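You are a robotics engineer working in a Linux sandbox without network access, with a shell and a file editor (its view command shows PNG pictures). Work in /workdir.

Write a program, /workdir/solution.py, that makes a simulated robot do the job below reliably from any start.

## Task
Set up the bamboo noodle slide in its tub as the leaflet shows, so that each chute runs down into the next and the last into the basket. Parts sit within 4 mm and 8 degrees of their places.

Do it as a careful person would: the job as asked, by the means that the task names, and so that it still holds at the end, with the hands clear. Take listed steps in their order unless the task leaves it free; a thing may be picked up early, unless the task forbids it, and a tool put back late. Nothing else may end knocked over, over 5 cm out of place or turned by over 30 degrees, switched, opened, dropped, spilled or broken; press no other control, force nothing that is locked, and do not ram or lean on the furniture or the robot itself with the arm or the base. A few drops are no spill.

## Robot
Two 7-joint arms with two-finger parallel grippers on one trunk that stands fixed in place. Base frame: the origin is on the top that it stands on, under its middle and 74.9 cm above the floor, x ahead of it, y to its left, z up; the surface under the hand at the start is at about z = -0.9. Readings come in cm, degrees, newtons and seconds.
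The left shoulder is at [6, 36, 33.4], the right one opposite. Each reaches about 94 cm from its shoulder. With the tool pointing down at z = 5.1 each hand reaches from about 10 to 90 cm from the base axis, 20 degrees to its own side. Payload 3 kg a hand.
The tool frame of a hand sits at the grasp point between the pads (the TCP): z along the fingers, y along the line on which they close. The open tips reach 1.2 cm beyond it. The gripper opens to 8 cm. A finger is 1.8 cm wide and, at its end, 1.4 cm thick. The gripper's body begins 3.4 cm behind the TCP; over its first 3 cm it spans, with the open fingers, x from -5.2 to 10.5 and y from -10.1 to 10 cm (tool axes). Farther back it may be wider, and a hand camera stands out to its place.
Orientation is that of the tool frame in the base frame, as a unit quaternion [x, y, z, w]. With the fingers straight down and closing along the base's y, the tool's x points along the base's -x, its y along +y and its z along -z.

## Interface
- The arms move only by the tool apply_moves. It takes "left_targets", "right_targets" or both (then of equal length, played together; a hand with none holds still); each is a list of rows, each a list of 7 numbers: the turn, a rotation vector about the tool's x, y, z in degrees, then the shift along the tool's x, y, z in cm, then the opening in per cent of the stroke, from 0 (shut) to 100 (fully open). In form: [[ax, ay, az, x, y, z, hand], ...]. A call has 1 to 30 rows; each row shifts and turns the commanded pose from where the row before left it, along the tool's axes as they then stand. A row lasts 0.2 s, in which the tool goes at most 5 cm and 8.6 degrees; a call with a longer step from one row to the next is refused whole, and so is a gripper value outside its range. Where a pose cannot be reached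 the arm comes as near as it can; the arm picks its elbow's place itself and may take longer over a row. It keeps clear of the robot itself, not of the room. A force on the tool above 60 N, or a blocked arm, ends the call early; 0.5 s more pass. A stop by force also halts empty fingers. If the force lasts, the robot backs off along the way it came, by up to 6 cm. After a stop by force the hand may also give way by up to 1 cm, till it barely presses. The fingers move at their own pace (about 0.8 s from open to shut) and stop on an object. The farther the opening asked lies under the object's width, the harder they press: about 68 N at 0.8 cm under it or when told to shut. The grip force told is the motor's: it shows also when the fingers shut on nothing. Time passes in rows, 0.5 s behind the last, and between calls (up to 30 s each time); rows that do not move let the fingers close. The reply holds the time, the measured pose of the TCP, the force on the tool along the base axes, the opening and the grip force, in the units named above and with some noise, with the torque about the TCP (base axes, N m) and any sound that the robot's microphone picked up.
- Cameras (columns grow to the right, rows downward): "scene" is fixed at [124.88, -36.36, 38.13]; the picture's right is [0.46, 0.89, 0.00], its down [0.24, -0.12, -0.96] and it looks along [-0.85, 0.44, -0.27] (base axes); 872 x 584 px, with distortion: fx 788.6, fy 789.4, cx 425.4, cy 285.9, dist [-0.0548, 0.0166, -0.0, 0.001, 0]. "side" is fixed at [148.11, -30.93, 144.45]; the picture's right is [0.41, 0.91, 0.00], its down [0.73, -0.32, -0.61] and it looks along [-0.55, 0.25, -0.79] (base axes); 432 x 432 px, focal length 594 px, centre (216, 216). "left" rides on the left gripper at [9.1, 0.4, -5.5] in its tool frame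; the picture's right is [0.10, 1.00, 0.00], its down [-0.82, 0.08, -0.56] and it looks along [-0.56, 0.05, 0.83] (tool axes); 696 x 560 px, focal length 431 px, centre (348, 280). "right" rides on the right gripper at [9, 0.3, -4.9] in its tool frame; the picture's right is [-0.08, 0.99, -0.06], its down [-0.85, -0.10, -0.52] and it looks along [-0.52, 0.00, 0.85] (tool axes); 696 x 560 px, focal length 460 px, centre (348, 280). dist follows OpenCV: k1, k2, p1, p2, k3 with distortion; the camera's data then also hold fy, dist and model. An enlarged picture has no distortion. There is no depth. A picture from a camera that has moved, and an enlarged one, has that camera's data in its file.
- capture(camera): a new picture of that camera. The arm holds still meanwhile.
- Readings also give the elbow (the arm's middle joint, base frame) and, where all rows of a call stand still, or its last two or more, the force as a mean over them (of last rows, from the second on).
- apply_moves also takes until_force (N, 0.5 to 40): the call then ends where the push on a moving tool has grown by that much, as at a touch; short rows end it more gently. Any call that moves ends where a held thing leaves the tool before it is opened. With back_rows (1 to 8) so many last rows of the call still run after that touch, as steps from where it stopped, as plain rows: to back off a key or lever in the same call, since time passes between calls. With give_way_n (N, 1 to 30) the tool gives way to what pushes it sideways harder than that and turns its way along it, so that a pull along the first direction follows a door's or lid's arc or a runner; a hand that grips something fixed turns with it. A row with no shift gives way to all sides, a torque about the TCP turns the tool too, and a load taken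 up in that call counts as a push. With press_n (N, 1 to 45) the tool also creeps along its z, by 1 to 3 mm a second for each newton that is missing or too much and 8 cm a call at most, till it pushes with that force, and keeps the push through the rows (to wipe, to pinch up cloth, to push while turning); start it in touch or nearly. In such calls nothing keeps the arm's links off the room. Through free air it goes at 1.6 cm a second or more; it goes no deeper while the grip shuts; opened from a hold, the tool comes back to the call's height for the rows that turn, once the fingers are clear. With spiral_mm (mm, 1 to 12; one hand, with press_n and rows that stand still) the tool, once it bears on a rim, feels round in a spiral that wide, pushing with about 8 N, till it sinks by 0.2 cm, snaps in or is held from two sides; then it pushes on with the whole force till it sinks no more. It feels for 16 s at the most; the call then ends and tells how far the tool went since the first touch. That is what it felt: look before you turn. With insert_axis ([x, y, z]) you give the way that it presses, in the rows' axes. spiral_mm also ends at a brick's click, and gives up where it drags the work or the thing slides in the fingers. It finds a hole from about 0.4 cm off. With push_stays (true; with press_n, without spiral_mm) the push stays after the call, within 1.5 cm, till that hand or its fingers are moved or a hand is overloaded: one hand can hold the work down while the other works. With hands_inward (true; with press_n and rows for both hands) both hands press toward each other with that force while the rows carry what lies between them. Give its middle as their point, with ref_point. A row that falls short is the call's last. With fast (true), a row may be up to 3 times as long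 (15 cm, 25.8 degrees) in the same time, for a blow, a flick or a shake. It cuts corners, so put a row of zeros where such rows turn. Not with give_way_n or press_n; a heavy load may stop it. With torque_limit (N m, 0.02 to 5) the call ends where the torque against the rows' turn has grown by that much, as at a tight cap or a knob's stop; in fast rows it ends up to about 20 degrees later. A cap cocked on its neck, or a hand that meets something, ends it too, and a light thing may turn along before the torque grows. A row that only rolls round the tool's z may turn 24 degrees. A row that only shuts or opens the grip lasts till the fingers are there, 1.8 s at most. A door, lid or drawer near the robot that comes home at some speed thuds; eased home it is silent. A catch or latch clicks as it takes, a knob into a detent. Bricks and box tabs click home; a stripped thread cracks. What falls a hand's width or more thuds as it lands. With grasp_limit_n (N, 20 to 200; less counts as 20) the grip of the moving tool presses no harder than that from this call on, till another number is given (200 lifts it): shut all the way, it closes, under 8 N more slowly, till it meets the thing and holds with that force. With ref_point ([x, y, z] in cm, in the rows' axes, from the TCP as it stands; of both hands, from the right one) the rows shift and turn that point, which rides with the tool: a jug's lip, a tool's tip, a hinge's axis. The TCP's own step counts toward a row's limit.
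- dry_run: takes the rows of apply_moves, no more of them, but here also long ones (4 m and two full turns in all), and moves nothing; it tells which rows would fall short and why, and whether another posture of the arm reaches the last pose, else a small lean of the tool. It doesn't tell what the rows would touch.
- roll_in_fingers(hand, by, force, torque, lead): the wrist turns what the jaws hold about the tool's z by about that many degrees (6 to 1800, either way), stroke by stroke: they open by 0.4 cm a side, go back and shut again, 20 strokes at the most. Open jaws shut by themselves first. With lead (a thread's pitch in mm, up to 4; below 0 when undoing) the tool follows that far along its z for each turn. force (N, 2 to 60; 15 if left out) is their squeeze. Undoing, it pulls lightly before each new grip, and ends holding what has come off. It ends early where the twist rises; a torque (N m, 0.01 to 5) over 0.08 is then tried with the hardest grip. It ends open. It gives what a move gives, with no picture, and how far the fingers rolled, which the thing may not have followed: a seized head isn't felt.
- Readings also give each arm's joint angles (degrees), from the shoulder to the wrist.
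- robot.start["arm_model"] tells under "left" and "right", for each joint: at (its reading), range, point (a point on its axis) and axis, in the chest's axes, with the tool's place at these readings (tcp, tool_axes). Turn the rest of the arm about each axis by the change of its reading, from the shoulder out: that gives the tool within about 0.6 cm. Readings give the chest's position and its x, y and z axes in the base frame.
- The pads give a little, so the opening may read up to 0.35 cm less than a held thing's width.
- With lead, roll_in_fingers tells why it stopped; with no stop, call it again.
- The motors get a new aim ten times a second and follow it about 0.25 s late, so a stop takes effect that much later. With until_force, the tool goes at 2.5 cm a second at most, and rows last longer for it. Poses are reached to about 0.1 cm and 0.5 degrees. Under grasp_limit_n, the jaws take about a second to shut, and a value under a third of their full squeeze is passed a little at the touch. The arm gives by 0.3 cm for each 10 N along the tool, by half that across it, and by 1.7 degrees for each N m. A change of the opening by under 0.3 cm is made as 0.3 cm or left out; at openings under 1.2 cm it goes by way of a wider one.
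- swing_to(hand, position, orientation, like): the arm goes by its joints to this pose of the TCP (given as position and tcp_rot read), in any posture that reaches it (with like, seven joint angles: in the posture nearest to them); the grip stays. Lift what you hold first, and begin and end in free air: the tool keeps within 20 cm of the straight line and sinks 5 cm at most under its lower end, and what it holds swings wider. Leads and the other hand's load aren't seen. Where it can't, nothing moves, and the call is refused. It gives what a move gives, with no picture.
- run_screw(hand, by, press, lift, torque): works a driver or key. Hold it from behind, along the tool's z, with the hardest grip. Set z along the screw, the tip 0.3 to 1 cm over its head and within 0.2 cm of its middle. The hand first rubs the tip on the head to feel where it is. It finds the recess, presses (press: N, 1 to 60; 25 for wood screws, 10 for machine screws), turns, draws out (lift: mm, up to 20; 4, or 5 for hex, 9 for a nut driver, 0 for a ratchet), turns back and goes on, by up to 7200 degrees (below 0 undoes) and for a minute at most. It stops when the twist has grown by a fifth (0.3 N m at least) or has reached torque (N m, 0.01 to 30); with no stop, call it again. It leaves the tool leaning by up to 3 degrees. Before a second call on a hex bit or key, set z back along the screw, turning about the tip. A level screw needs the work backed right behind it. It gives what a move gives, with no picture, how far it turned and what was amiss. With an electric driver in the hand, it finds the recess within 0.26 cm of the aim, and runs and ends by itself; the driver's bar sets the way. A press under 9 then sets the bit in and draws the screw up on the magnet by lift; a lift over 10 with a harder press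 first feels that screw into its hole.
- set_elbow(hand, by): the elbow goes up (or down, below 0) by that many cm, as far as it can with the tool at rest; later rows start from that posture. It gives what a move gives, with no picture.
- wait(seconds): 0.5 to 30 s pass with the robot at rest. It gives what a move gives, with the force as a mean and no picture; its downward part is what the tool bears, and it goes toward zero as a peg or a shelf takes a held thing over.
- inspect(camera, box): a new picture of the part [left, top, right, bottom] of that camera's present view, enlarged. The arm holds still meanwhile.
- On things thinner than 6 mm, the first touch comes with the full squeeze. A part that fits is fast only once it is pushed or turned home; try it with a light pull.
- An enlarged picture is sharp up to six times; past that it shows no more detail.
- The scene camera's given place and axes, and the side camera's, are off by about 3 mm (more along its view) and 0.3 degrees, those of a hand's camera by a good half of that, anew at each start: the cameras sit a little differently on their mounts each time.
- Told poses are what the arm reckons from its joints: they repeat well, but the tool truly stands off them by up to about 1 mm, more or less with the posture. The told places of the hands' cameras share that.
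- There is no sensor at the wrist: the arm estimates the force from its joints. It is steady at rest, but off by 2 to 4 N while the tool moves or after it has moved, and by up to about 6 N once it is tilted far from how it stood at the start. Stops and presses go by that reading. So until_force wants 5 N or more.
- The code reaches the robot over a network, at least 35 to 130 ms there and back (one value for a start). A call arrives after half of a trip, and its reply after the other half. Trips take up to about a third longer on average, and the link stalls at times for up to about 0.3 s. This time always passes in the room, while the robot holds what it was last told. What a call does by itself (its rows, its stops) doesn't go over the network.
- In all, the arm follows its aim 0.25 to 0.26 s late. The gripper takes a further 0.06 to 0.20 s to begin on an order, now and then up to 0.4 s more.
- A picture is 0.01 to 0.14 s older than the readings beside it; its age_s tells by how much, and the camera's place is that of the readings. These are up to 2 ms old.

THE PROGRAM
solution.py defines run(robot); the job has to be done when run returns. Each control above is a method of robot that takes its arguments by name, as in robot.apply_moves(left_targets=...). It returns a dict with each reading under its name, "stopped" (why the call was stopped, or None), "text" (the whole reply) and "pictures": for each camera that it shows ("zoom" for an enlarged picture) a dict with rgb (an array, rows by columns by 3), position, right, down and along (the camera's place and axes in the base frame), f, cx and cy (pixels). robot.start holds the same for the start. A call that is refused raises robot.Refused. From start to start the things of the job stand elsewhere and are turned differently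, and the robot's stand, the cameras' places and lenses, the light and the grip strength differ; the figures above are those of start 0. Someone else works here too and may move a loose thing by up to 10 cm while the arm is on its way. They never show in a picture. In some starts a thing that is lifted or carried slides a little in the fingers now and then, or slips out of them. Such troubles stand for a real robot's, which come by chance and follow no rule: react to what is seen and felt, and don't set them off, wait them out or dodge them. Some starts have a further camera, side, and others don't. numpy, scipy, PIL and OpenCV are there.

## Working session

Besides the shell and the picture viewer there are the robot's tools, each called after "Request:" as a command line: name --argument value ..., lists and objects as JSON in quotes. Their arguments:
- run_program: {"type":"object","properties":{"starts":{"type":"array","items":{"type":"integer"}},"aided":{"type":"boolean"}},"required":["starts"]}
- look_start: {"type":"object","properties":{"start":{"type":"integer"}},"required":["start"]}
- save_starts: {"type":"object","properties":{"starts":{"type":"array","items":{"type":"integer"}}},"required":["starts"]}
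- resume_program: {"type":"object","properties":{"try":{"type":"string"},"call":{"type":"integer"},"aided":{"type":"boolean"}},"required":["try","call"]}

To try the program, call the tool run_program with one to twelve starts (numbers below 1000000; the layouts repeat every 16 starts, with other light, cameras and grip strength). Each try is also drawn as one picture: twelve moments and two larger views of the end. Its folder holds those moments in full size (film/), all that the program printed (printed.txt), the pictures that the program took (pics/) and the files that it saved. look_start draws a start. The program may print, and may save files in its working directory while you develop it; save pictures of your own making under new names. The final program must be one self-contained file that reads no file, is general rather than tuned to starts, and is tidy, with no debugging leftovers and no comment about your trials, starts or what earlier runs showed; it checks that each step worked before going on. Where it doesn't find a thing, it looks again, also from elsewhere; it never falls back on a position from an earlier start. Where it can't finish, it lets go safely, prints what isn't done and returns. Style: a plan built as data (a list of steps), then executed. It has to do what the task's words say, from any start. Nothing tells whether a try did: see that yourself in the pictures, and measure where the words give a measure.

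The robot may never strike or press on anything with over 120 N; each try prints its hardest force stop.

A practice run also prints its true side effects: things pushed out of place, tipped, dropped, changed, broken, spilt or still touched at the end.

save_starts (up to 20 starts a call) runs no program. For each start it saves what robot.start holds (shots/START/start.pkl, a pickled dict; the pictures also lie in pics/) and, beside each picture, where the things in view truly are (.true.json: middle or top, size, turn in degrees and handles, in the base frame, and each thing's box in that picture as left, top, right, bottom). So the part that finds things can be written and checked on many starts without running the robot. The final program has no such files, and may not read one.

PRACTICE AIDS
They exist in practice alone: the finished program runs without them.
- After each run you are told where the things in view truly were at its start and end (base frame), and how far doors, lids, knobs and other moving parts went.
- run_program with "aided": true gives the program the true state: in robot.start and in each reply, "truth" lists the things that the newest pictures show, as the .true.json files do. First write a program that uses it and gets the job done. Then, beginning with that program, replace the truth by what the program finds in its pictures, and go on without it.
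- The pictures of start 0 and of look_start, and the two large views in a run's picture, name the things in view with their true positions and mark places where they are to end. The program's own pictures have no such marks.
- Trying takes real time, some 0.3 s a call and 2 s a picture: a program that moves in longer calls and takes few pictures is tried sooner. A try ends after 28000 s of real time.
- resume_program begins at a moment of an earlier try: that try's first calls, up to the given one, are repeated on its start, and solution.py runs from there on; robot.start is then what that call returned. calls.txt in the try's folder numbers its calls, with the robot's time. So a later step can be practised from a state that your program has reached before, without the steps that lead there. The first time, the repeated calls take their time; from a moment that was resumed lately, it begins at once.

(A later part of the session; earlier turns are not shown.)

```bash
cd /workdir && wc -l src/*.py dev/*.py && cat build.sh && cat src/00_head.py src/10_mesh.py src/20_parts.py
```

```text
   84 src/00_head.py
  156 src/10_mesh.py
   69 src/20_parts.py
  235 src/30_fit.py
  165 src/40_search.py
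  300 src/50_motion.py
   53 src/55_grips.py
  147 src/60_scene.py
  236 src/70_task.py
   42 dev/base0.py
   30 dev/basket.py
   22 dev/basket2.py
   23 dev/debug.py
  105 dev/dims.py
   33 dev/kin0.py
   70 dev/sim.py
   18 dev/survey_run.py
   17 dev/t3.py
   22 dev/t_hand.py
   47 dev/t_search.py
   24 dev/t_search2.py
   21 dev/why.py
 1919 total
#!/bin/bash
# build.sh [final] [extra files]
cd /workdir
if [ "$1" = final ]; then cat src/*.py | grep -v '# DEBUG' > solution.py; else cat src/*.py dev/debug.py "$@" > solution.py; fi
python3 -c "import solution" && wc -l solution.py
"""Sets up the bamboo noodle slide in its tub, in the order of the leaflet.

The parts are found by fitting meshes of them to the edges in the pictures. Every move is first played through
on a model of the arm and checked for room. Lengths are in cm, angles in degrees, poses are 4 x 4 matrices.
"""
import heapq
import itertools
from collections import Counter
from dataclasses import dataclass

import cv2
import numpy as np
from scipy import ndimage
from scipy.spatial import cKDTree
from scipy.spatial.transform import Rotation


class Trouble(Exception):
    """A step did not work out; the program looks again and retries."""


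# ---------------------------------------------------------------- poses

UP = np.array([0.0, 0.0, 1.0])


def pose(rotation=None, position=(0, 0, 0)):
    T = np.eye(4)
    if rotation is not None:
        T[:3, :3] = rotation
    T[:3, 3] = position
    return T


def shift(x=0.0, y=0.0, z=0.0):
    return pose(None, (x, y, z))


def spin(vector):
    """Rotation matrix of a rotation vector in radians."""
    return cv2.Rodrigues(np.asarray(vector, float))[0]


def spin_of(matrix):
    return Rotation.from_matrix(matrix[:3, :3]).as_rotvec()


def turn(axis, degrees):
    return pose(spin(np.eye(3)["xyz".index(axis)] * np.radians(degrees)))


def inverse(T):
    return pose(T[:3, :3].T, -T[:3, :3].T @ T[:3, 3])


def carry(T, points):
    return np.asarray(points, float) @ T[:3, :3].T + T[:3, 3]


def unit(v):
    return v / np.maximum(np.linalg.norm(v, axis=-1, keepdims=True), 1e-12)


def angle(a, b):
    return float(np.degrees(np.arccos(np.clip(unit(a) @ unit(b), -1, 1))))


def heading(v):
    return float(np.degrees(np.arctan2(v[1], v[0])))


def wrap(degrees, period=360.0):
    return (degrees + period / 2) % period - period / 2


def apart(A, B):
    """Distance and angle between two poses."""
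    cosine = (np.trace(A[:3, :3].T @ B[:3, :3]) - 1) / 2
    return float(np.linalg.norm(A[:3, 3] - B[:3, 3])), float(np.degrees(np.arccos(np.clip(cosine, -1, 1))))


DOWN = turn("y", 180)


# ---------------------------------------------------------------- meshes

PLAIN, GREEN, DARK = 0, 1, 2


def circle(radius, z, sides=32):
    a = np.arange(sides) * 2 * np.pi / sides
    return np.c_[radius * np.cos(a), radius * np.sin(a), np.full(sides, z)]


def rectangle(half_x, half_y, z):
    return np.array([[1, -1, 1], [1, 1, 1], [-1, 1, 1], [-1, -1, 1]]) * [half_x, half_y, float(z)]


def loft(loops, paint=PLAIN, at=None, closed=True):
    """Faces (quad, paint) between successive loops; paint is one value or one for each band."""
    faces = []
    for low, high, colour in zip(loops, loops[1:], np.broadcast_to(paint, len(loops) - 1)):
        for i in range(len(low) - (not closed)):
            j = (i + 1) % len(low)
            quad = np.array([low[i], low[j], high[j], high[i]])
            faces.append((quad if at is None else carry(at, quad), colour))
    return faces


def lathe(profile, paint=PLAIN, at=None):
    return loft([circle(r, z) for r, z in profile], paint, at)


def block(half_x, half_y, height, chamfer=0.0, paint=PLAIN, at=None):
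    loops = [rectangle(half_x, half_y, 0), rectangle(half_x, half_y, height - chamfer)]
    if chamfer:
        loops.append(rectangle(half_x - chamfer, half_y - chamfer, height))
    if at is not None:
        loops = [carry(at, loop) for loop in loops]
    return loft(loops, paint) + [(loops[0][::-1], paint), (loops[-1], paint)]


class Shape:
    """A mesh of quads, with points along its edges and a cloud of points on its faces."""

    def __init__(self, faces, step=0.4):
        self.quads = q = np.array([quad for quad, _ in faces])
        self.paint = np.array([paint for _, paint in faces])
        area = np.cross(q[:, 2] - q[:, 0], q[:, 3] - q[:, 1]) / 2
        self.normals = unit(area)
        self.corners = np.unique(q.reshape(-1, 3).round(4), axis=0)
        self.middle = (self.corners.min(0) + self.corners.max(0)) / 2
        self.radius = np.linalg.norm(self.corners - self.middle, axis=1).max()
        self._sample_edges(step)
        self._sample_faces(np.linalg.norm(area, axis=1), step)

    def _sample_edges(self, step):
        sides = {}
        for face, corner in itertools.product(range(len(self.quads)), range(4)):
            ends = frozenset(tuple(self.quads[face, k % 4].round(4)) for k in (corner, corner + 1))
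            if len(ends) == 2:
                sides.setdefault(ends, []).append((face, corner))
        rows = []
        for ends, users in sides.items():
            length = np.linalg.norm(np.subtract(*ends))
            count = int(np.ceil(max(length / step, min(length, 1.4) / 0.25)))
            rows += [(*users[0], users[-1][0], (k + 0.5) / count) for k in range(count)]
        self.samples = rows = np.array(rows)
        face, corner, other = rows[:, :3].astype(int).T
        a, b = self.quads[face, corner], self.quads[face, (corner + 1) % 4]
        self.edge_points, self.edge_ways = a + (b - a) * rows[:, 3:], unit(b - a)
        self.edge_faces = np.c_[face, other]
        bent = np.sum(self.normals[face] * self.normals[other], 1) < 0.8
        self.edge_shows = (self.paint[face] != self.paint[other]) | (bent & (self.paint[face] == PLAIN))

    def _sample_faces(self, area, step):
        count = int(area.sum() / step ** 2)
        k = np.arange(count) + 0.5
        self.cloud_faces = np.searchsorted(np.cumsum(area), k * area.sum() / count)
        u, v = (k * 0.754878 % 1)[:, None], (k * 0.569840 % 1)[:, None]
        q = self.quads[self.cloud_faces]
        self.cloud = (q[:, 0] * (1 - u) + q[:, 1] * u) * (1 - v) + (q[:, 3] * (1 - u) + q[:, 2] * u) * v

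    def facing(self, eye):
        return np.sum(self.normals * unit(eye - self.quads.mean(1)), 1)

    def hides(self, eye, points, slack=0.05):
        """Which of the points lie behind this mesh, seen from the eye."""
        hidden = np.zeros(len(points), bool)
        reach = np.linalg.norm(points - eye, axis=1)
        rays = (points - eye) / reach[:, None]
        near = np.flatnonzero(np.linalg.norm(np.cross(rays, self.middle - eye), axis=1) < self.radius)
        if len(near):
            front = self.facing(eye) > 0
            q, normals = self.quads[front] - eye, self.normals[front]
            walls = np.cross(np.roll(q, -1, 1), q)
            inside = np.ones((len(near), len(q)), bool)
            for k in range(4):
                inside &= rays[near] @ walls[:, k].T >= -1e-9
            ray, face = np.nonzero(inside)
            ray = near[ray]
            depth = np.sum(normals[face] * q[face, 0], 1) / np.minimum(np.sum(normals[face] * rays[ray], 1), -1e-9)
            hidden[ray[depth < reach[ray] - slack]] = True
        return hidden

    def outline(self, eye):
        """The edge points seen from the eye: their numbers and the paints to their left and right."""
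        front = (self.facing(eye) > 0)[self.edge_faces]
        index = np.flatnonzero((front[:, 0] != front[:, 1]) | (self.edge_shows & front.any(1)))
        index = index[~self.hides(eye, self.edge_points[index])]
        return index, np.where(front[index], self.paint[self.edge_faces[index]], PLAIN)

    def skin(self, eye, most=150):
        """Some cloud points that are seen squarely from the eye, and their paints."""
        index = np.flatnonzero(self.facing(eye)[self.cloud_faces] > 0.4)
        index = index[::len(index) // most + 1]
        index = index[~self.hides(eye, self.cloud[index])]
        return self.cloud[index], self.paint[self.cloud_faces[index]]


class Thing:
    """A shape at a size and a pose."""

    def __init__(self, kind, shape, T, size=1.0):
        self.kind, self.shape, self.T, self.size = kind, shape, T, size
        self.score = 0.0

    def at(self, T):
        return Thing(self.kind, self.shape, T, self.size)

    def outward(self, points):
        return carry(self.T, np.asarray(points, float) * self.size)

    def inward(self, points):
        return carry(inverse(self.T), points) / self.size

    def hides(self, eye, points):
        return self.shape.hides(self.inward(eye), self.inward(points), 0.3)

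    @property
    def name(self):
        return self.kind + " post" * (self.kind in SHOULDER)

    @property
    def middle(self):
        return self.outward(self.shape.middle)

    @property
    def corners(self):
        return self.outward(self.shape.corners)

    @property
    def cloud(self):
        return np.r_[self.outward(self.shape.cloud), self.corners]

    @property
    def tilt(self):
        return angle(self.T[:3, 2], UP)


# ---------------------------------------------------------------- the kit, at size 1

TUB_FLOOR = 1.2
RING = (-7.63, -6.0)
PEGS = {"tall": (-1.51, 7.51), "medium": (7.5, 2.1), "short": (2.1, -7.0)}
SHOULDER = {"tall": 16.62, "medium": 10.82, "short": 5.02}
PIPE = shift(z=4.05) @ turn("y", 8)     # a chute's trough, seen from its socket; it runs down along x
BOARD = 0.8                             # thickness of the boards that the parts are laid out on


def tub_shape():
    loops = [rectangle(13.5, 12, 0), rectangle(13.5, 12, 3.17), rectangle(12.74, 11.24, 3.17),
             rectangle(12.74, 11.24, TUB_FLOOR)]
    faces = loft(loops) + [(rectangle(12.75, 11.25, TUB_FLOOR), PLAIN)]
    faces += lathe([(2.9, 0), (3.41, 0), (3.41, 0.7), (2.9, 0.7), (2.9, 0)], DARK, shift(*RING, TUB_FLOOR))
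    for peg in PEGS.values():
        faces += block(0.6, 0.6, 1.35, 0.16, DARK, shift(*peg, TUB_FLOOR))
    return Shape(faces, 0.7)


def post_shape(height):
    profile, paint = [(0, 0), (1.65, 0), (1.8, 0.1)], [GREEN, GREEN]
    for node in np.arange(3.0, height, 5.81):
        profile += [(1.8, node - 0.165), (1.88, node), (1.8, node + 0.165)]
        paint += [GREEN, DARK, DARK]
    profile += [(1.8, height - 0.1), (1.65, height), (0, height)]
    return Shape(lathe(profile, paint + [GREEN, GREEN, PLAIN]) + block(0.6, 0.6, 1.29, 0.16, at=shift(z=height)))


def basket_shape():
    outside = [(0, 0), (2.56, 0), (2.9, 0.75), (3.58, 1.4), (4.12, 2.1), (4.38, 2.95), (4.52, 4.05)]
    inside = [(4.33, 4.05), (4.27, 4.01), (4.22, 3.92), (4.03, 2.95), (3.7, 2.1), (2.47, 0.7), (0, 0.7)]
    return Shape(lathe(outside + inside, [PLAIN] * 12 + [DARK]))


def chute_shape():
    def section(radius, x):
        a = np.r_[np.pi, np.linspace(np.pi, 2 * np.pi, 17), 2 * np.pi]
        points = np.c_[np.full(19, x), radius * np.cos(a), radius * np.sin(a)]
        points[[0, -1] if radius else slice(None), 2] = 0.59
        return carry(PIPE, points)

    trough = [section(1.85, -8.5), section(2.2, -8.5), section(2.2, 8.5), section(1.85, 8.5)]
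    wall = [section(0, -8.31), section(1.85, -8.31), section(1.85, -7.9), section(0, -7.9)]
    faces = loft(trough + trough[:1], [PLAIN, GREEN, PLAIN, PLAIN], closed=False)
    faces += loft(wall[:2], closed=False) + loft(wall[2:], closed=False)
    for loops in (trough, wall):
        faces += [(np.array(loops)[:, 0], PLAIN), (np.array(loops)[::-1, -1], PLAIN)]
    return Shape(faces + block(1.4, 1.2, 1.94))


SHAPES = {"tub": tub_shape(), "basket": basket_shape(), "chute": chute_shape(),
          "leaflet": Shape(block(0.15, 21, 29.8, at=shift(9.6, 0, 0.47) @ turn("y", -30)), 1.0),
          **{name: post_shape(height) for name, height in SHOULDER.items()}}
TENON = Shape(block(0.6, 0.6, 1.29, 0.16))
KIT = Counter(tall=1, medium=1, short=1, basket=1, chute=3)

# How the parts may lie when they don't stand.
FALLEN = {"basket": [turn("x", roll) for roll in (20, 45, 160, 180)],
          "chute": [turn("x", roll) @ turn("y", -8) for roll in (76, -76, 180, 35, -35, 125, -125)],
          **{name: [turn("y", pitch) for pitch in (90, 75, 105, 20)] for name in SHOULDER}}
ON_ITS_SIDE = {"basket": [], "chute": FALLEN["chute"][:2], **{name: FALLEN[name][:1] for name in SHOULDER}}


def resting(thing, x, y, floor):
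    """The thing, turned as it is, with its origin over x, y and its lowest point on the floor."""
    return thing.at(shift(x - thing.T[0, 3], y - thing.T[1, 3], floor - thing.corners[:, 2].min()) @ thing.T)
```

```bash
cd /workdir && cat src/50_motion.py src/55_grips.py
```

```text
# ---------------------------------------------------------------- the arm and the room it needs

# Boxes (low and high corner, tool axes): palm, its upper half, side box, camera, its bracket, wrist.
HAND_BOXES = np.array([[[-2.3, -10.3, -7.0], [2.3, 10.3, -3.4]], [[-3.2, -10.6, -15.5], [3.2, 10.6, -7.0]],
                       [[-5.3, -2.0, -8.6], [-2.0, 2.0, -4.2]], [[7.6, -2.0, -9.0], [12.2, 2.4, -3.9]],
                       [[3.0, -1.0, -11.0], [9.0, 1.2, -6.5]], [[-5.0, -5.0, -26.0], [5.0, 5.0, -10.0]]])
# The arm's plate, foot and column, seen from its shoulder.
STAND_BOXES = np.array([[[-16, -11, -35], [10.5, 11, -33]], [[-16, -9.5, -33], [7.5, 9.5, -19]], [[-7, -7, -19], [7, 7, -6]]])
BODY_MARGIN = 0.5
FAR = 4.0
APPROACH = shift(z=-7.0)    # where the hand stops before a grip, and to where it backs off


def hand_boxes(opening):
    """The two finger tips, the two finger roots and the hand's body."""
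    gap = opening / 2
    tip = np.array([[-0.9, gap, -1.0], [0.9, gap + 1.45, 1.05]])
    root = np.array([[-1.1, gap + 0.6, -3.6], [1.1, gap + 2.65, -1.2]])
    fingers = np.sort([box * [1, side, 1] for box in (tip, root) for side in (1, -1)], axis=1)
    return np.concatenate([fingers, HAND_BOXES])


def boxes_thing(boxes, T):
    faces = [face for low, high in boxes
             for face in block(*(high - low) * [0.5, 0.5, 1], at=shift(*(low + high)[:2] / 2, low[2]))]
    return Thing("robot", Shape(faces, 2.0), T)


def hand_room(tool, opening, points, floor=-np.inf, body_margin=BODY_MARGIN):
    """The least distance of the hand from the points and the floor."""
    boxes = hand_boxes(opening)
    middles, halves = boxes.mean(1), (boxes[:, 1] - boxes[:, 0]) / 2
    room = carry(tool, middles)[:, 2] - halves @ np.abs(tool[2, :3]) - floor
    local = carry(inverse(tool), points)
    local = local[(local[:, 2] < 1 + FAR) & (np.abs(local[:, 1]) < 10 + FAR) & (np.abs(local[:, 0] - 3.5) < 9 + FAR)]
    if len(local):
        outside = np.maximum(np.abs(local - middles[:, None]) - halves[:, None], 0)
        room = np.minimum(room, np.sqrt(np.einsum("bpk,bpk->bp", outside, outside).min(1)))
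    room[4:] -= body_margin
    return min(room.min(), FAR)


class Obstacles:
    """What the hand, its load and the arm have to keep off."""

    def __init__(self, clouds, floor):
        self.points, self.floor = np.concatenate(clouds), floor
        self.tree = cKDTree(self.points)

    def hand_room(self, tool, opening):
        return hand_room(tool, opening, self.points, self.floor)

    def room(self, points, radius=0.0):
        distances = self.tree.query(points, distance_upper_bound=FAR + np.max(radius))[0]
        return min(FAR, np.min(np.minimum(distances, points[:, 2] - self.floor) - radius))


def lean_and_yaw(tool):
    """Splits a tool's orientation into its lean from straight down (a rotation vector) and its yaw."""
    lean = unit(np.cross(-UP, tool[:3, 2])) * np.radians(angle(-UP, tool[:3, 2]))
    return lean, heading(-spin(-lean) @ tool[:3, 0])


def tool_pose(position, yaw, pitch=0.0):
    return shift(*position) @ turn("z", yaw) @ DOWN @ turn("y", pitch)


def line(start, end, step=3.0, degrees=6.0, laps=0, via=None):
    """Poses from start (left out) to end. The yaw goes the short way, plus so many full turns."""
    (lean0, yaw0), (lean1, yaw1) = lean_and_yaw(start), lean_and_yaw(end)
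    swing = wrap(yaw1 - yaw0) + 360 * laps
    a, b = start[:3, 3], end[:3, 3]
    bulge = np.zeros(3) if via is None else via - (a + b) / 2
    count = int(np.ceil(max((np.linalg.norm(b - a) + 4 * np.linalg.norm(bulge)) / step, 1,
                            (abs(swing) + np.degrees(np.linalg.norm(lean1 - lean0))) / degrees)))
    return [pose(spin(lean0 + t * (lean1 - lean0)), a + t * (b - a) + 4 * t * (1 - t) * bulge)
            @ turn("z", yaw0 + t * swing) @ DOWN for t in np.arange(1, count + 1) / count]


class Arm:
    """The kinematics of one arm."""

    def __init__(self, model, chest):
        self.zero, self.limits = np.array(model["at"]), np.array(model["range"])
        self.limits[3, 0] = 30.0    # the elbow stays bent
        self.points, self.axes = carry(chest, model["point"]), unit(np.array(model["axis"]) @ chest[:3, :3].T)
        self.tool = chest @ pose(np.array(model["tool_axes"]).T, model["tcp"])
        self.shoulder = self.points[0]

    def forward(self, joints):
        """The tool's pose, and a point on each joint's axis and that axis."""
        rotation, offset, points, axes = np.eye(3), np.zeros(3), np.empty((7, 3)), np.empty((7, 3))
        for k, change in enumerate(np.radians(joints - self.zero)):
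            points[k], axes[k] = rotation @ self.points[k] + offset, rotation @ self.axes[k]
            rotation = rotation @ spin(self.axes[k] * change)
            offset = points[k] - rotation @ self.points[k]
        return pose(rotation, offset) @ self.tool, points, axes

    def solve(self, joints, goal, rounds, free=np.ones(7)):
        """Moves the free joints as little as can be to bring the tool to the goal; None if it doesn't get there."""
        for _ in range(rounds):
            tool, points, axes = self.forward(joints)
            miss = np.r_[(goal[:3, 3] - tool[:3, 3]) / 100, cv2.Rodrigues(goal[:3, :3] @ tool[:3, :3].T)[0][:, 0]]
            if np.abs(miss).max() < 2e-3:
                return joints
            slope = np.r_[np.cross(axes, tool[:3, 3] - points).T / 100, axes.T] * free
            change = np.degrees(slope.T @ np.linalg.solve(slope @ slope.T + 1e-5 * np.eye(6), miss))
            joints = joints + change / max(1.0, np.abs(change).max() / 25)
        return None

    def posture(self, goal):
        """The joints that reach the goal with the elbow up, or None."""
        joints = np.array([self.axes[0, 2] * heading(goal[:3, 3] - self.shoulder), 15, 0, 120, 0, 45, 0])
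        joints[6] = self.axes[6, 2] * wrap(lean_and_yaw(goal)[1] - lean_and_yaw(self.forward(joints)[0])[1])
        joints = self.solve(joints, goal, 14, np.arange(7) != 2)
        if joints is not None:
            joints[6] = self.limits[6].mean() + wrap(joints[6] - self.limits[6].mean())
        return joints

    def slack(self, joints):
        """How far the joints are from their limits."""
        return -1.0 if joints is None else min((joints - self.limits[:, 0]).min(), (self.limits[:, 1] - joints).min())

    def easy_yaw(self, position):
        """The yaw that leaves the last joint in the middle of its range."""
        return heading(np.asarray(position) - self.shoulder) + self.axes[6, 2] * self.limits[6].mean()

    def balls(self, joints):
        """Middles and radius of balls that cover the elbow, the forearm and the wrist."""
        _, points, axes = self.forward(joints)
        return np.r_[np.linspace(points[3], points[5], 6), points[2:3], points[5] + np.outer([-5, 5], axes[5])], 7.0


class Hand:
    """One arm with its gripper: makes its moves and checks that they were made."""

    def __init__(self, robot, name):
        self.robot, self.name, self.reply = robot, name, robot.start
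        chest = pose(np.array(robot.start["chest axes"]).T, robot.start["chest position"])
        self.arm = Arm(robot.start["arm_model"][name], chest)
        self.side = np.sign(self.arm.shoulder[1])
        self.home = tool_pose(self.arm.shoulder + [33, 8 * self.side, 8], 0)
        self.eye = inverse(self.tool) @ camera_pose(robot.start["pictures"][name])
        self.aim, self.opening = self.tool, 8.0
        self.load = self.grip = None    # the thing in the fingers, posed in the tool's frame, and how it is held
        self.stand = boxes_thing(STAND_BOXES, shift(*self.arm.shoulder))

    @property
    def tool(self):
        return pose(Rotation.from_quat(self.reply[self.name + "_tcp_rot"]).as_matrix(),
                    self.reply[self.name + "_position"])

    @property
    def joints(self):
        return np.array(self.reply[self.name + "_joint angles"], float)

    @property
    def width(self):
        return self.reply[self.name + "_gripper_width"]

    @property
    def holding(self):
        return self.opening == 0 and self.width > 0.1

    def body(self, fingers_only=False):
        """The hand, the forearm and the upper arm as things."""
        boxes = hand_boxes(self.width) + np.array([[-0.12], [0.12]])
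        if fingers_only:
            return [boxes_thing(boxes[:5], self.tool)]
        things, points = [boxes_thing(boxes, self.tool)], self.arm.forward(self.joints)[1]
        for a, b in (points[[3, 5]], points[[0, 3]]):
            frame = pose(Rotation.align_vectors(b - a, UP)[0].as_matrix(), a)
            things.append(boxes_thing(np.array([[[-7, -7, -7], [7, 7, np.linalg.norm(b - a) + 7]]]), frame))
        return things

    def follow(self, poses, **options):
        """Goes through the poses. Returns whether a touch (until_force) ended the move."""
        for first in range(0, len(poses), 30):
            rows = []
            for target in poses[first:first + 30]:
                step, self.aim = inverse(self.aim) @ target, target
                rows.append(np.r_[np.degrees(spin_of(step)), step[:3, 3], self.opening * 12.5].round(4).tolist())
            self.reply = self.robot.apply_moves(**{self.name + "_targets": rows}, **options)
            distance, degrees = apart(self.tool, self.aim)
            why = self.reply["stopped"]
            if why or distance > 0.8 or degrees > 3:
                self.aim = self.tool
                if why and "as much as was asked" in why:
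                    return True
                raise Trouble(why or f"the {self.name} hand fell short of its aim")
        return False

    def feel_to(self, goal, step=0.5, force=8.0):
        """Goes straight to the goal, or till it touches something."""
        return self.follow(line(self.aim, goal, step, 2.0), until_force=force)

    def settle(self, goal, point):
        """Goes to the goal, and edges on till this point of the tool's frame is where it should be."""
        self.follow(line(self.aim, goal, 0.7, 2.0) + [goal])
        for _ in range(3):
            miss = carry(goal, point) - carry(self.tool, point)
            print("      settle", miss.round(2))  # DEBUG
            if np.linalg.norm(miss) < 0.06:
                break
            self.aim = shift(*-0.6 * miss) @ self.aim
            self.follow([goal, goal])

    def set_fingers(self, opening, **options):
        self.opening = min(opening, 8.0)
        self.follow([self.aim], **options)

    def straighten(self):
        """Brings the elbow, which drifts from move to move, back up. Only for a tool in free air."""
        like = self.arm.posture(self.aim)
        if self.arm.slack(like) > 5 and np.abs(like - self.joints).max() > 15:
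            try:
                self.reply = self.robot.swing_to(
                    hand=self.name, position=self.aim[:3, 3].tolist(),
                    orientation=Rotation.from_matrix(self.aim[:3, :3]).as_quat().tolist(), like=like.tolist())
            except self.robot.Refused:
                self.reply = self.robot.set_elbow(hand=self.name, by=15)
            self.aim = self.tool

    def strain(self, tool, opening, obstacles):
        """How awkward it is to come in to this pose and to back off from it; infinite if it can't be done."""
        lean = angle(tool[:3, 2], -UP)
        if lean > 62 or (room := obstacles.hand_room(tool, opening)) < 0.15:
            return np.inf
        postures = [self.arm.posture(T) for T in (tool, tool @ APPROACH)]
        slack = min(map(self.arm.slack, postures))
        if slack < 6 or min(obstacles.room(*self.arm.balls(joints)) for joints in postures) < 0.5:
            return np.inf
        room = min(room, *(obstacles.hand_room(T, opening) for T in line(tool, tool @ APPROACH, 2.4)))
        reach = np.linalg.norm(tool[:3, 3] - self.arm.shoulder)
        return np.inf if room < 0.15 else 1 / min(room, 2.5) + 20 / min(slack, 45) + (lean / 45) ** 2 + (reach / 85) ** 3

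    def room_along(self, poses, obstacles, enough):
        """The least room that the hand and its load have on the way; it stops looking once that is under enough."""
        cloud = self.load.cloud[::3] if self.load else None
        least = FAR
        for tool in poses:
            least = min(least, obstacles.hand_room(tool, max(self.opening, self.width)),
                        obstacles.room(carry(tool, cloud)) if self.load else FAR)
            if least < enough:
                break
        return least

    def can_follow(self, poses, obstacles):
        """Whether the arm gets through the poses within its limits, clear of the room and of the robot."""
        joints = self.joints
        for tool in poses:
            joints = self.arm.solve(joints, tool, 5)
            if self.arm.slack(joints) < min(3.0, self.arm.slack(self.joints) - 0.5) or joints is None:
                return False
            if obstacles.room(*self.arm.balls(joints)) < 0:
                return False
        marks = [self.aim] + poses[::-(len(poses) // 30 + 1)][::-1]
        steps = [inverse(a) @ b for a, b in zip(marks, marks[1:])]
        rows = [np.r_[np.degrees(spin_of(step)), step[:3, 3], self.opening * 12.5].tolist() for step in steps]
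        return "would fall short" not in self.robot.dry_run(**{self.name + "_targets": rows})["text"]

    def route(self, goal, obstacles, beyond=()):
        """A way up, across and down to the goal, from which the poses beyond can be followed too; or None."""
        start, tries = self.aim, 0
        lowest = max(start[2, 3], goal[2, 3])
        end = self.arm.posture(goal)
        if self.arm.slack(end) < 0:
            return None
        due = self.arm.axes[[0, 2, 6], 2].round() @ (end - self.joints)[[0, 2, 6]]
        laps = round((due - wrap(lean_and_yaw(goal)[1] - lean_and_yaw(start)[1])) / 360)
        snug = [min(0.3, self.room_along([tool], obstacles, -FAR) - 0.15) for tool in (start, goal)]
        for margin, rise, outward in itertools.product((2.5, 1.0), (0, 3, 6, 10, 15, 21, 28, 36), (0, 10)):
            if rise and lowest + rise > 52:
                continue
            over, above = (shift(z=lowest + rise - tool[2, 3]) @ tool for tool in (start, goal))
            across = line(over, above, laps=laps, via=(over[:3, 3] + above[:3, 3]) / 2 + [outward, 0, 0])
            if self.room_along([over] + across, obstacles, margin) < margin:
                continue
            up, down = line(start, over, 2.0), line(above, goal, 2.0)
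            if all(self.room_along(leg, obstacles, least) >= least for leg, least in zip((up, down), snug)):
                poses = up + [over] + across + [above] + down
                if self.can_follow(poses + list(beyond), obstacles):
                    return poses
                tries += 1
                if tries > 7:
                    break
        return None

    def travel(self, goal, obstacles):
        poses = self.route(goal, obstacles)
        if poses is None:
            raise Trouble(f"the {self.name} hand has no free way")
        self.follow(poses)

    def view_pose(self, target, distance, yaw, pitch):
        """The tool pose from which the hand's camera looks at the target."""
        eye = tool_pose((0, 0, 0), yaw, pitch) @ self.eye
        return tool_pose(target - distance * eye[:3, 2] - eye[:3, 3], yaw, pitch)


# ---------------------------------------------------------------- ways to hold the parts

@dataclass
class Grip:
    T: np.ndarray       # the tool's pose in the part's frame
    width: float
    opening: float
    cost: float
    firm: bool = True   # good for seating the part, not only for moving it


def post_grips(post, first_yaw):
    width, top = 3.6 * post.size, SHOULDER[post.kind] * post.size
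    for yaw, pitch, spare in itertools.product(range(0, 360, 15), (0, 20, -20, 35, -35, 45, -45, 55, -55), (2.4, 1.0)):
        T = tool_pose((0, 0, top - 1.55), first_yaw + yaw, pitch) @ shift(z=-0.35)
        yield Grip(T, width, width + spare, abs(pitch) / 20 + 1.5 / spare)


def basket_grips(basket, first_yaw):
    size = basket.size
    for yaw, flip in itertools.product(first_yaw + np.arange(0, 360, 20), (0, 180)):
        rim = turn("z", yaw) @ shift(0, 4.15 * size, 3.3 * size) @ turn("x", -20)
        yield Grip(rim @ turn("z", flip) @ DOWN, 0.4, 2.2, 0.0)
    for yaw, pitch in itertools.product(first_yaw + np.arange(0, 360, 20), (-58, 58)):
        yield Grip(turn("x", 180) @ tool_pose((0, 0, 0.3), yaw, pitch), 5.06 * size, 8.0, 3.0, False)


def chute_grips(chute, _):
    size = chute.size
    pipe = pose(PIPE[:3, :3], PIPE[:3, 3] * size)
    for flip, along, pitch in itertools.product((0, 180), (2, 1, 0, -1, -2, 3.5, -3.5, 5, -5), (0, 15, -15, 30, -30)):
        cost = abs(along - 2) / 5 + max(abs(along) - 2, 0) / 2 + abs(pitch) / 20
        over = turn("z", flip) @ DOWN @ shift(x=along)
        for roll, spare in itertools.product((0, 180), (2.0, 0.9)):    # across the trough
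            yield Grip(pipe @ turn("x", roll) @ over @ shift(z=0.1) @ turn("y", pitch),
                       4.4 * size, 4.4 * size + spare, cost + 1.5 / spare)
        for side in (1, -1):                                            # by one side wall
            yield Grip(pipe @ over @ shift(0, 1.97 * size * side, -0.1) @ turn("x", 9 * side) @ turn("y", pitch),
                       0.5, 1.4, cost + 4)
    for flip in (90, -90):
        for roll in (0, 20, -20, 28, -28, 36, -36):                     # by the end wall
            yield Grip(pipe @ shift(-8.1 * size, 0, 0.05) @ turn("x", roll) @ turn("z", flip) @ DOWN, 0.4, 2.0, 5, False)
        for roll in range(100, 261, 10):                                # by the socket
            yield Grip(shift(z=0.85 * size) @ turn("x", roll) @ turn("z", flip) @ DOWN @ shift(z=-0.5),
                       2.8 * size, 2.8 * size + 1.6, 3, False)


def grips(part):
    """All grips for a part. Those of a round part are laid out by the room's axes, whatever its own turn."""
    first_yaw = heading(part.T[2 if 20 < part.tilt < 160 else 0])
    return list({"basket": basket_grips, "chute": chute_grips}.get(part.kind, post_grips)(part, first_yaw))
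```

```bash
cd /workdir && cat src/60_scene.py src/70_task.py
```

```text
# ---------------------------------------------------------------- what the robot knows of the table

# Where the left hand's camera looks (x, y), and the tool's yaw and pitch for it; the right hand mirrors this.
OVERVIEW = [(50, -5, -45, 12), (48, 3, 45, 28), (48, 12, 125, 10), (52, 34, 120, 14), (44, 40, 45, 30), (46, 36, -45, 14)]
OUTSKIRTS = [(26, 52, -45, 5), (32, 56, 45, 15), (64, 52, 45, 25), (68, 30, -45, 15), (68, 5, 45, 25), (32, 22, 125, 5)]


class Scene:
    def __init__(self, robot):
        self.robot = robot
        self.hands = [Hand(robot, name) for name in ("left", "right")]
        self.cameras = {name: Camera(name) for name in ("left", "right", "scene")}
        self.tub = self.leaflet = None
        self.parts = []     # all but the one in a hand
        self.seated = {}    # the part that sits in the place of each step that is done
        self.boards = self.flat_spots = np.zeros((0, 3))

    @property
    def things(self):
        return [thing for thing in (self.tub, self.leaflet, *self.parts) if thing]

    @property
    def slide(self):
        return [self.tub, *self.seated.values()]

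    def obstacles(self, hand, without=None):
        other, = (each for each in self.hands if each is not hand)
        things = [*self.things, hand.stand, other.stand, *other.body()]
        return Obstacles([self.boards] + [thing.cloud for thing in things if thing is not without],
                         self.tub.T[2, 3] if self.tub else 0.0)

    def park(self, hand):
        if apart(hand.aim, hand.home)[0] > 1:
            hand.travel(hand.home, self.obstacles(hand))
            hand.straighten()

    def view(self, name, reply):
        blinds = [thing for hand in self.hands for thing in hand.body(hand.name == name)]
        return View(reply["pictures"].get("zoom") or reply["pictures"][name], self.cameras[name], blinds)

    def hand_view(self, hand):
        return self.view(hand.name, self.robot.capture(camera=hand.name))

    def far_views(self, middle, radius):
        """The scene camera's enlarged picture of a ball, if it shows some of it."""
        whole = View(self.robot.start["pictures"]["scene"], self.cameras["scene"])
        pixel, depth = whole.project(middle)
        box = np.clip(pixel + np.outer([-1, 1], [1, 0.8]) * radius * whole.f / depth, 0, whole.extent).astype(int)
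        if np.min(box[1] - box[0]) < 40:
            return []
        return [self.view("scene", self.robot.inspect(camera="scene", box=box.ravel().tolist()))]

    def look_around(self, places):
        views = []
        for hand in self.hands:
            obstacles, hand.opening = self.obstacles(hand), 2.0
            for x, y, yaw, pitch in places:
                target = np.array([x, y * hand.side + 4, 2.0])
                tool = hand.view_pose(target, 52, hand.arm.easy_yaw(target) + yaw * hand.side, pitch)
                if poses := hand.route(tool, obstacles):
                    hand.follow(poses)
                    views.append(self.hand_view(hand))
            self.park(hand)
        return views

    def find_fixtures(self, close, far):
        """Finds the tub and the leaflet. The first time, the one calibrates the cameras and the other their colours."""
        tub, views = find_tub(close, self.tub, self.parts), close + far
        if not self.tub:
            fit([tub], views, (), COARSE + FINE, level=True, cameras=list(self.cameras.values()), resize=True)
        leaflet = find_leaflet(views, self.leaflet, tub, self.parts)
        if judge(tub, close, self.parts) < SURE or leaflet.score < LIKELY:
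            return False
        if not self.tub:
            balance_white(leaflet, views)
        for part in self.seated.values():
            part.T = tub.T @ inverse(self.tub.T) @ part.T
        self.tub, self.leaflet = tub, leaflet
        return True

    def standing_stages(self, views):
        """The chutes that still sit where they were put, each with the post that it hides."""
        chutes = {step.post: part for step, part in self.seated.items() if step.post}
        stages = []
        for post in self.seated.values():
            if chute := chutes.get(post.kind):
                before = chute.T
                if refit(chute, views, self.things) > LIKELY and apart(chute.T, before)[0] < 0.5:
                    stages += [post, chute]
        return stages

    def survey(self, plan):
        """Finds everything afresh with both hands' cameras, looking farther out if something is missing."""
        for hand in self.hands:
            self.park(hand)
        close = []
        for places in (OVERVIEW, OUTSKIRTS):
            close += self.look_around(places)
            far = self.far_views(np.array([45, 4, 8]), 62)
            if found := self.find_fixtures(close, far):
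                known = self.standing_stages(close + far)
                self.parts = find_parts(close, far, self.tub, self.leaflet, known, self.parts)
                self.boards, self.flat_spots = find_boards(close, self.tub.T[2, 3])
                self.take_stock(plan)
                debug("survey", self, close + far, self.things)  # DEBUG
                if len(self.parts) == KIT.total():
                    return
        if not found:
            raise Trouble("the tub and the leaflet are not to be seen")

    def take_stock(self, plan):
        """Works out which steps are done. A part that was seated before gets the whole tolerance."""
        before, self.seated = self.seated, {}
        for step in plan:
            for part in self.parts:
                if part.kind == step.kind and misfit(part, step.seats(self, part)) < (1.0 if step in before else 0.8):
                    self.seated[step] = part

    def check_unmoved(self, views, blinds=()):
        for thing in self.things:
            others = [*self.things, *blinds]
            clear = [trace.view for trace in traces(thing, views, others) if trace.share > 0.6]
            if clear and judge(thing, clear, others) < 0.25:
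                debug("moved", self, views, self.things)  # DEBUG
                raise Trouble(f"the {thing.name} is no longer where it was")
        print("      unmoved", [(t.kind, round(float(t.score), 2)) for t in self.things])  # DEBUG

    def look_closely(self, hand, part, guesses=()):
        """Measures a part from the hand and from afar. Over the tub, the slide is measured in the same pictures."""
        views = [self.hand_view(hand)] + self.far_views((part.middle + part.T[:3, 3] * [1, 1, 0.5]) / 2, 19)
        if np.all(np.abs(self.tub.inward(part.T[:3, 3])[:2]) < 12):
            fit(self.slide, views, [part, *self.things], (0.4,) + FINE, level=True, cameras=[self.cameras["scene"]])
            if judge(self.tub, views, [part, *self.things]) < LIKELY:
                debug("tubmoved", self, views, [part, *self.things])  # DEBUG
                raise Trouble("the tub is no longer where it was")
        score = refit(part, views, self.things, guesses)
        debug("close", self, views, [part] + [t for t in self.slide if t is not part])  # DEBUG
        if score < LIKELY:
            raise Trouble(f"the {part.name} is not where it should be")
        return views


def misfit(part, seats):
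    """How far the part is from the nearest of the seats, as a share of the 4 mm and 8 degrees allowed."""
    return min((np.max(np.divide(apart(part.T, seat), (0.4, 8.0))) for seat in seats), default=np.inf)


# ---------------------------------------------------------------- moving a part

HOVER = shift(z=2.2)
GRIP_FORCE = 45


def transfers(scene, starts, goals, seating):
    """Yields the ways to take one of the parts from its start (part, pose) to one of the goals, the easiest first."""
    queue, order = [], itertools.count()
    for (part, start), hand in itertools.product(starts, scene.hands):
        obstacles = scene.obstacles(hand, part)
        for number, grip in enumerate(grips(part.at(start))):
            if grip.firm or not seating:
                heapq.heappush(queue, (grip.cost + 3, next(order), [[start], goals], part, hand, number, grip, obstacles))
    while queue:
        cost, _, ends, *way = heapq.heappop(queue)
        part, hand, _, grip, obstacles = way
        if not ends:
            yield cost, *way
        elif hand_room(grip.T, grip.opening, part.at(pose()).cloud, body_margin=0.1) > 0.1:
            cost += min((hand.strain(T @ grip.T, grip.opening, obstacles) for T in ends[0]), default=np.inf) - 1.5
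            if cost < np.inf:
                heapq.heappush(queue, (cost, next(order), ends[1:], *way))


def reach_for(scene, parts, goals, seating):
    """Brings a hand in front of the part that is easiest to take to a goal. Returns hand, part and grip, or None."""
    ways = transfers(scene, [(part, part.T) for part in parts], goals, seating)
    for cost, part, hand, number, grip, obstacles in itertools.islice(ways, 25):
        tool, hand.opening = part.T @ grip.T, grip.opening
        if poses := hand.route(tool @ APPROACH, scene.obstacles(hand), line(tool @ APPROACH, tool)):
            print("   reach", hand.name, part.kind, part.middle.round(1), "cost %.1f" % cost, "grip", number, grip.T[:3, 3].round(1), "lean %.0f" % angle(tool[:3, 2], -UP), "open %.1f" % grip.opening)  # DEBUG
            hand.follow(poses)
            views = scene.look_closely(hand, part)
            scene.check_unmoved(views[:1] + scene.far_views(scene.tub.middle, 55))
            grip = grips(part)[number]
            if apart(part.T @ grip.T, tool)[0] > 0.5 and hand.strain(part.T @ grip.T, grip.opening, obstacles) == np.inf:
                raise Trouble(f"the {part.name} has shifted")
            return hand, part, grip
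        print("   no route", hand.name, number, round(cost, 1))  # DEBUG
    return None


def pick_up(scene, hand, part, grip):
    tool = part.T @ grip.T
    hand.settle(tool @ APPROACH, (0, 0, 0))
    if hand.feel_to(tool, force=10):
        raise Trouble(f"the hand met something on its way to the {part.name}")
    views = [scene.hand_view(hand)] + scene.far_views(part.middle, 15)
    score = judge(part, views, scene.things)  # DEBUG
    if best_fit([part.at(part.T)], views, [thing for thing in scene.things if thing is not part], FINE).score < 0.3:
        debug("gone", scene, views, [part])  # DEBUG
        raise Trouble(f"the {part.name} is not between the fingers")
    hand.set_fingers(0, grasp_limit_n=GRIP_FORCE)
    print("   gripped", hand.width, round(grip.width, 2), "score %.2f" % score, "miss", (hand.tool - tool)[:3, 3].round(2))  # DEBUG
    if hand.width < 0.1 or abs(hand.width - grip.width) > 0.5:
        hand.set_fingers(grip.opening)
        raise Trouble(f"the fingers missed the {part.name}")
    hand.load, hand.grip = part.at(inverse(hand.tool) @ part.T), grip
    scene.parts.remove(part)
    hand.follow(line(hand.aim, shift(z=3) @ hand.aim, 0.6))


def carry_to(scene, hand, goals):
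    """Carries the load to just above the easiest of the goals, and returns that goal."""
    obstacles, held = scene.obstacles(hand), inverse(hand.load.T)
    strains = [hand.strain(goal @ held, hand.grip.opening, obstacles) + apart(goal @ held, hand.aim)[1] / 200
               for goal in goals]
    for k in np.argsort(strains)[:10]:
        tool = goals[k] @ held
        if strains[k] < np.inf and (poses := hand.route(HOVER @ tool, obstacles, [tool] + line(tool, tool @ APPROACH))):
            print("   carry strain %.1f" % strains[k], "rows", len(poses), "top %.0f" % max(T[2, 3] for T in poses))  # DEBUG
            hand.follow(poses + poses[-1:])
            return goals[k]
    raise Trouble(f"there is no free way for the {hand.load.name}")


def measure_load(scene, hand):
    """Sees how the load sits in the fingers, in which it may have slid or swung. Returns it as it is in the room."""
    if not hand.holding:
        raise Trouble(f"the {hand.load.name} has slipped out")
    part = hand.load.at(hand.tool @ hand.load.T)
    slips = [shift(z=1), turn("y", 9), turn("y", -9)]
    scene.look_closely(hand, part, [hand.tool @ slip @ hand.load.T for slip in slips])
    D = inverse(hand.tool) @ part.T @ inverse(hand.load.T)  # DEBUG
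    print("      in hand moved", D[:3, 3].round(2), np.degrees(spin_of(D)).round(1))  # DEBUG
    hand.load.T = inverse(hand.tool) @ part.T
    return part


def set_down(scene, hand, goals):
    """Lowers the load into one of the goals, lets go once it is seen to sit there, and looks at it again."""
    goal = carry_to(scene, hand, goals)
    for attempt in range(8):
        part = measure_load(scene, hand)
        distance, degrees = apart(part.T, goal)
        print("   at", (part.T - goal)[:3, 3].round(2), "deg %.1f" % degrees)  # DEBUG
        if distance < 0.35 and degrees < 4:
            break
        if part.T[2, 3] < goal[2, 3] + 1.7:
            hand.follow(line(hand.aim, shift(z=(HOVER @ goal - part.T)[2, 3]) @ hand.aim, 0.6))
        tool = goal @ inverse(hand.load.T)
        if np.greater(apart(HOVER @ tool, hand.aim), (1.0, 7.0)).any():
            goal = carry_to(scene, hand, goals)
            continue
        hand.settle(HOVER @ tool, hand.load.T[:3, 3])
        touched = hand.feel_to(shift(z=-0.15) @ tool, 0.25, 6)
        print("   touched", touched, (hand.tool @ hand.load.T - goal)[:3, 3].round(2), hand.reply[hand.name + "_ft_force"])  # DEBUG
    else:
        raise Trouble(f"the {part.name} doesn't go down into its place")
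    let_go(scene, hand)
    scene.look_closely(hand, scene.parts[-1])
    print("   left at", (scene.parts[-1].T - goal)[:3, 3].round(2), "deg %.1f" % apart(scene.parts[-1].T, goal)[1])  # DEBUG


def let_go(scene, hand):
    scene.parts.append(hand.load.at(hand.tool @ hand.load.T))
    hand.load = None
    hand.set_fingers(hand.grip.opening)
    hand.follow(line(hand.aim, hand.aim @ APPROACH, 1.0))


def free_poses(scene, part, attitudes):
    """Poses in which the part can rest on a board, well away from the other things."""
    taken = cKDTree(np.concatenate([thing.cloud[:, :2] for thing in scene.things if thing is not part]))
    room, spots = taken.query(scene.flat_spots[:, :2])[0], []
    for spot in scene.flat_spots[np.argsort(-room)]:
        if len(spots) < 3 and all(np.linalg.norm(spot - other) > 7 for other in spots):
            spots.append(spot)
    laid = [resting(part.at(turn("z", yaw) @ attitude), *spot)
            for spot, attitude, yaw in itertools.product(spots, attitudes, range(0, 360, 30))]
    return [thing.T for thing in laid if taken.query(thing.cloud[::5, :2])[0].min() > 2.5]


def stopovers(scene, part):
    """Yields lists of poses to set a part down in for a new grip: upright, else lying so that it can be stood up."""
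    yield free_poses(scene, part, [pose()])
    rated = []
    for attitude in ON_ITS_SIDE[part.kind]:
        for T in free_poses(scene, part, [attitude]):
            upright = resting(part.at(T @ inverse(attitude)), *T[:2, 3], part.at(T).corners[:, 2].min())
            rated += [(way[0], T) for way in itertools.islice(transfers(scene, [(part, T)], [upright.T], False), 1)]
    yield [T for _, T in sorted(rated, key=lambda entry: entry[0])[:10]]


def work_on(scene, step):
    """Seats the step's part, or, if no grip allows that, moves it so that one does."""
    parts = [part for part in scene.parts if part.kind == step.kind and part not in scene.slide]
    parts = [part for part in parts if np.all(np.abs(scene.tub.inward(part.middle)[:2]) < 12)] or parts
    if not parts:
        raise Trouble("its part is not to be seen")
    options = itertools.chain([(parts, step.seats(scene, parts[0]), True)],
                              (([part], poses, False) for part in parts for poses in stopovers(scene, part)))
    for some, goals, seating in options:
        if found := reach_for(scene, some, goals, seating):
            pick_up(scene, *found)
            set_down(scene, found[0], goals)
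            scene.park(found[0])
            return
    raise Trouble(f"no hand can get at the {parts[0].name}")


def withdraw(scene, hand):
    """Gets a hand clear after a mishap. What it still holds is first set down on a board."""
    if hand.load and hand.holding:
        hand.feel_to(shift(z=3) @ hand.aim)
        try:
            carry_to(scene, hand, free_poses(scene, hand.load, [pose(), *ON_ITS_SIDE[hand.load.kind]]))
        except Trouble as trouble:
            print(f"{trouble}; it is set down where it is")
        hand.feel_to(shift(z=scene.tub.T[2, 3] + 1 - hand.aim[2, 3]) @ hand.aim, force=6)
        let_go(scene, hand)
    elif hand.aim[2, 3] < hand.home[2, 3] - 5:
        hand.feel_to(hand.aim @ APPROACH, force=15)
    hand.load = None
    hand.follow(line(hand.aim, shift(z=max(32 - hand.aim[2, 3], 0)) @ hand.aim))
    scene.park(hand)


# ---------------------------------------------------------------- the plan

@dataclass(frozen=True)
class Step:
    words: str
    kind: str           # the part
    place: tuple        # x and y in the tub
    turns: int          # in how many ways round the part may sit
    yaw: float = 0.0    # which way it points in the tub
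    post: str = ""      # the post that it sits on

    def seats(self, scene, part):
        """The poses in which the part is in its place."""
        tub = scene.tub
        places = [tub.outward((*self.place, TUB_FLOOR))]
        if self.post:
            places = [post.outward(UP * SHOULDER[self.post]) for post in scene.slide if post.kind == self.post]
        yaw = heading((part if self.kind == "basket" else tub).T[:3, 0]) + self.yaw
        return [shift(*place) @ turn("z", yaw + 360 * k / self.turns) for place in places for k in range(self.turns)]


PLAN = [Step("basket into the ring", "basket", RING, 18),
        Step("tall post onto its peg", "tall", PEGS["tall"], 4),
        Step("medium post onto its peg", "medium", PEGS["medium"], 4),
        Step("short post onto its peg", "short", PEGS["short"], 4),
        Step("chute onto the short post, running into the basket", "chute", PEGS["short"], 1, 180, "short"),
        Step("chute onto the medium post, running into the low chute", "chute", PEGS["medium"], 1, -90, "medium"),
        Step("chute onto the tall post, running into the middle chute", "chute", PEGS["tall"], 1, 0, "tall")]
SPARE_ROUNDS = 16


def run(robot):
    scene, known = Scene(robot), False
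    for _ in range(len(PLAN) + SPARE_ROUNDS):
        try:
            if not known:
                for hand in scene.hands if scene.tub else ():
                    withdraw(scene, hand)
                scene.survey(PLAN)
            step = next((step for step in PLAN if step not in scene.seated), None)
            if step is None:
                scene.check_unmoved(scene.far_views(scene.tub.middle + 8 * UP, 24))
                print("The slide is set up.")
                return
            print(f"Next: {step.words}.")
            work_on(scene, step)
            scene.take_stock(PLAN)
            known = True
        except (Trouble, robot.Refused) as trouble:
            print(f"Looking again: {trouble}.")
            known = False
    for hand in scene.hands:
        try:
            withdraw(scene, hand)
        except (Trouble, robot.Refused) as trouble:
            print(f"The {hand.name} hand can't get clear: {trouble}.")
    print("Not done:", "; ".join(step.words for step in PLAN if step not in scene.seated) or "the last check")
```

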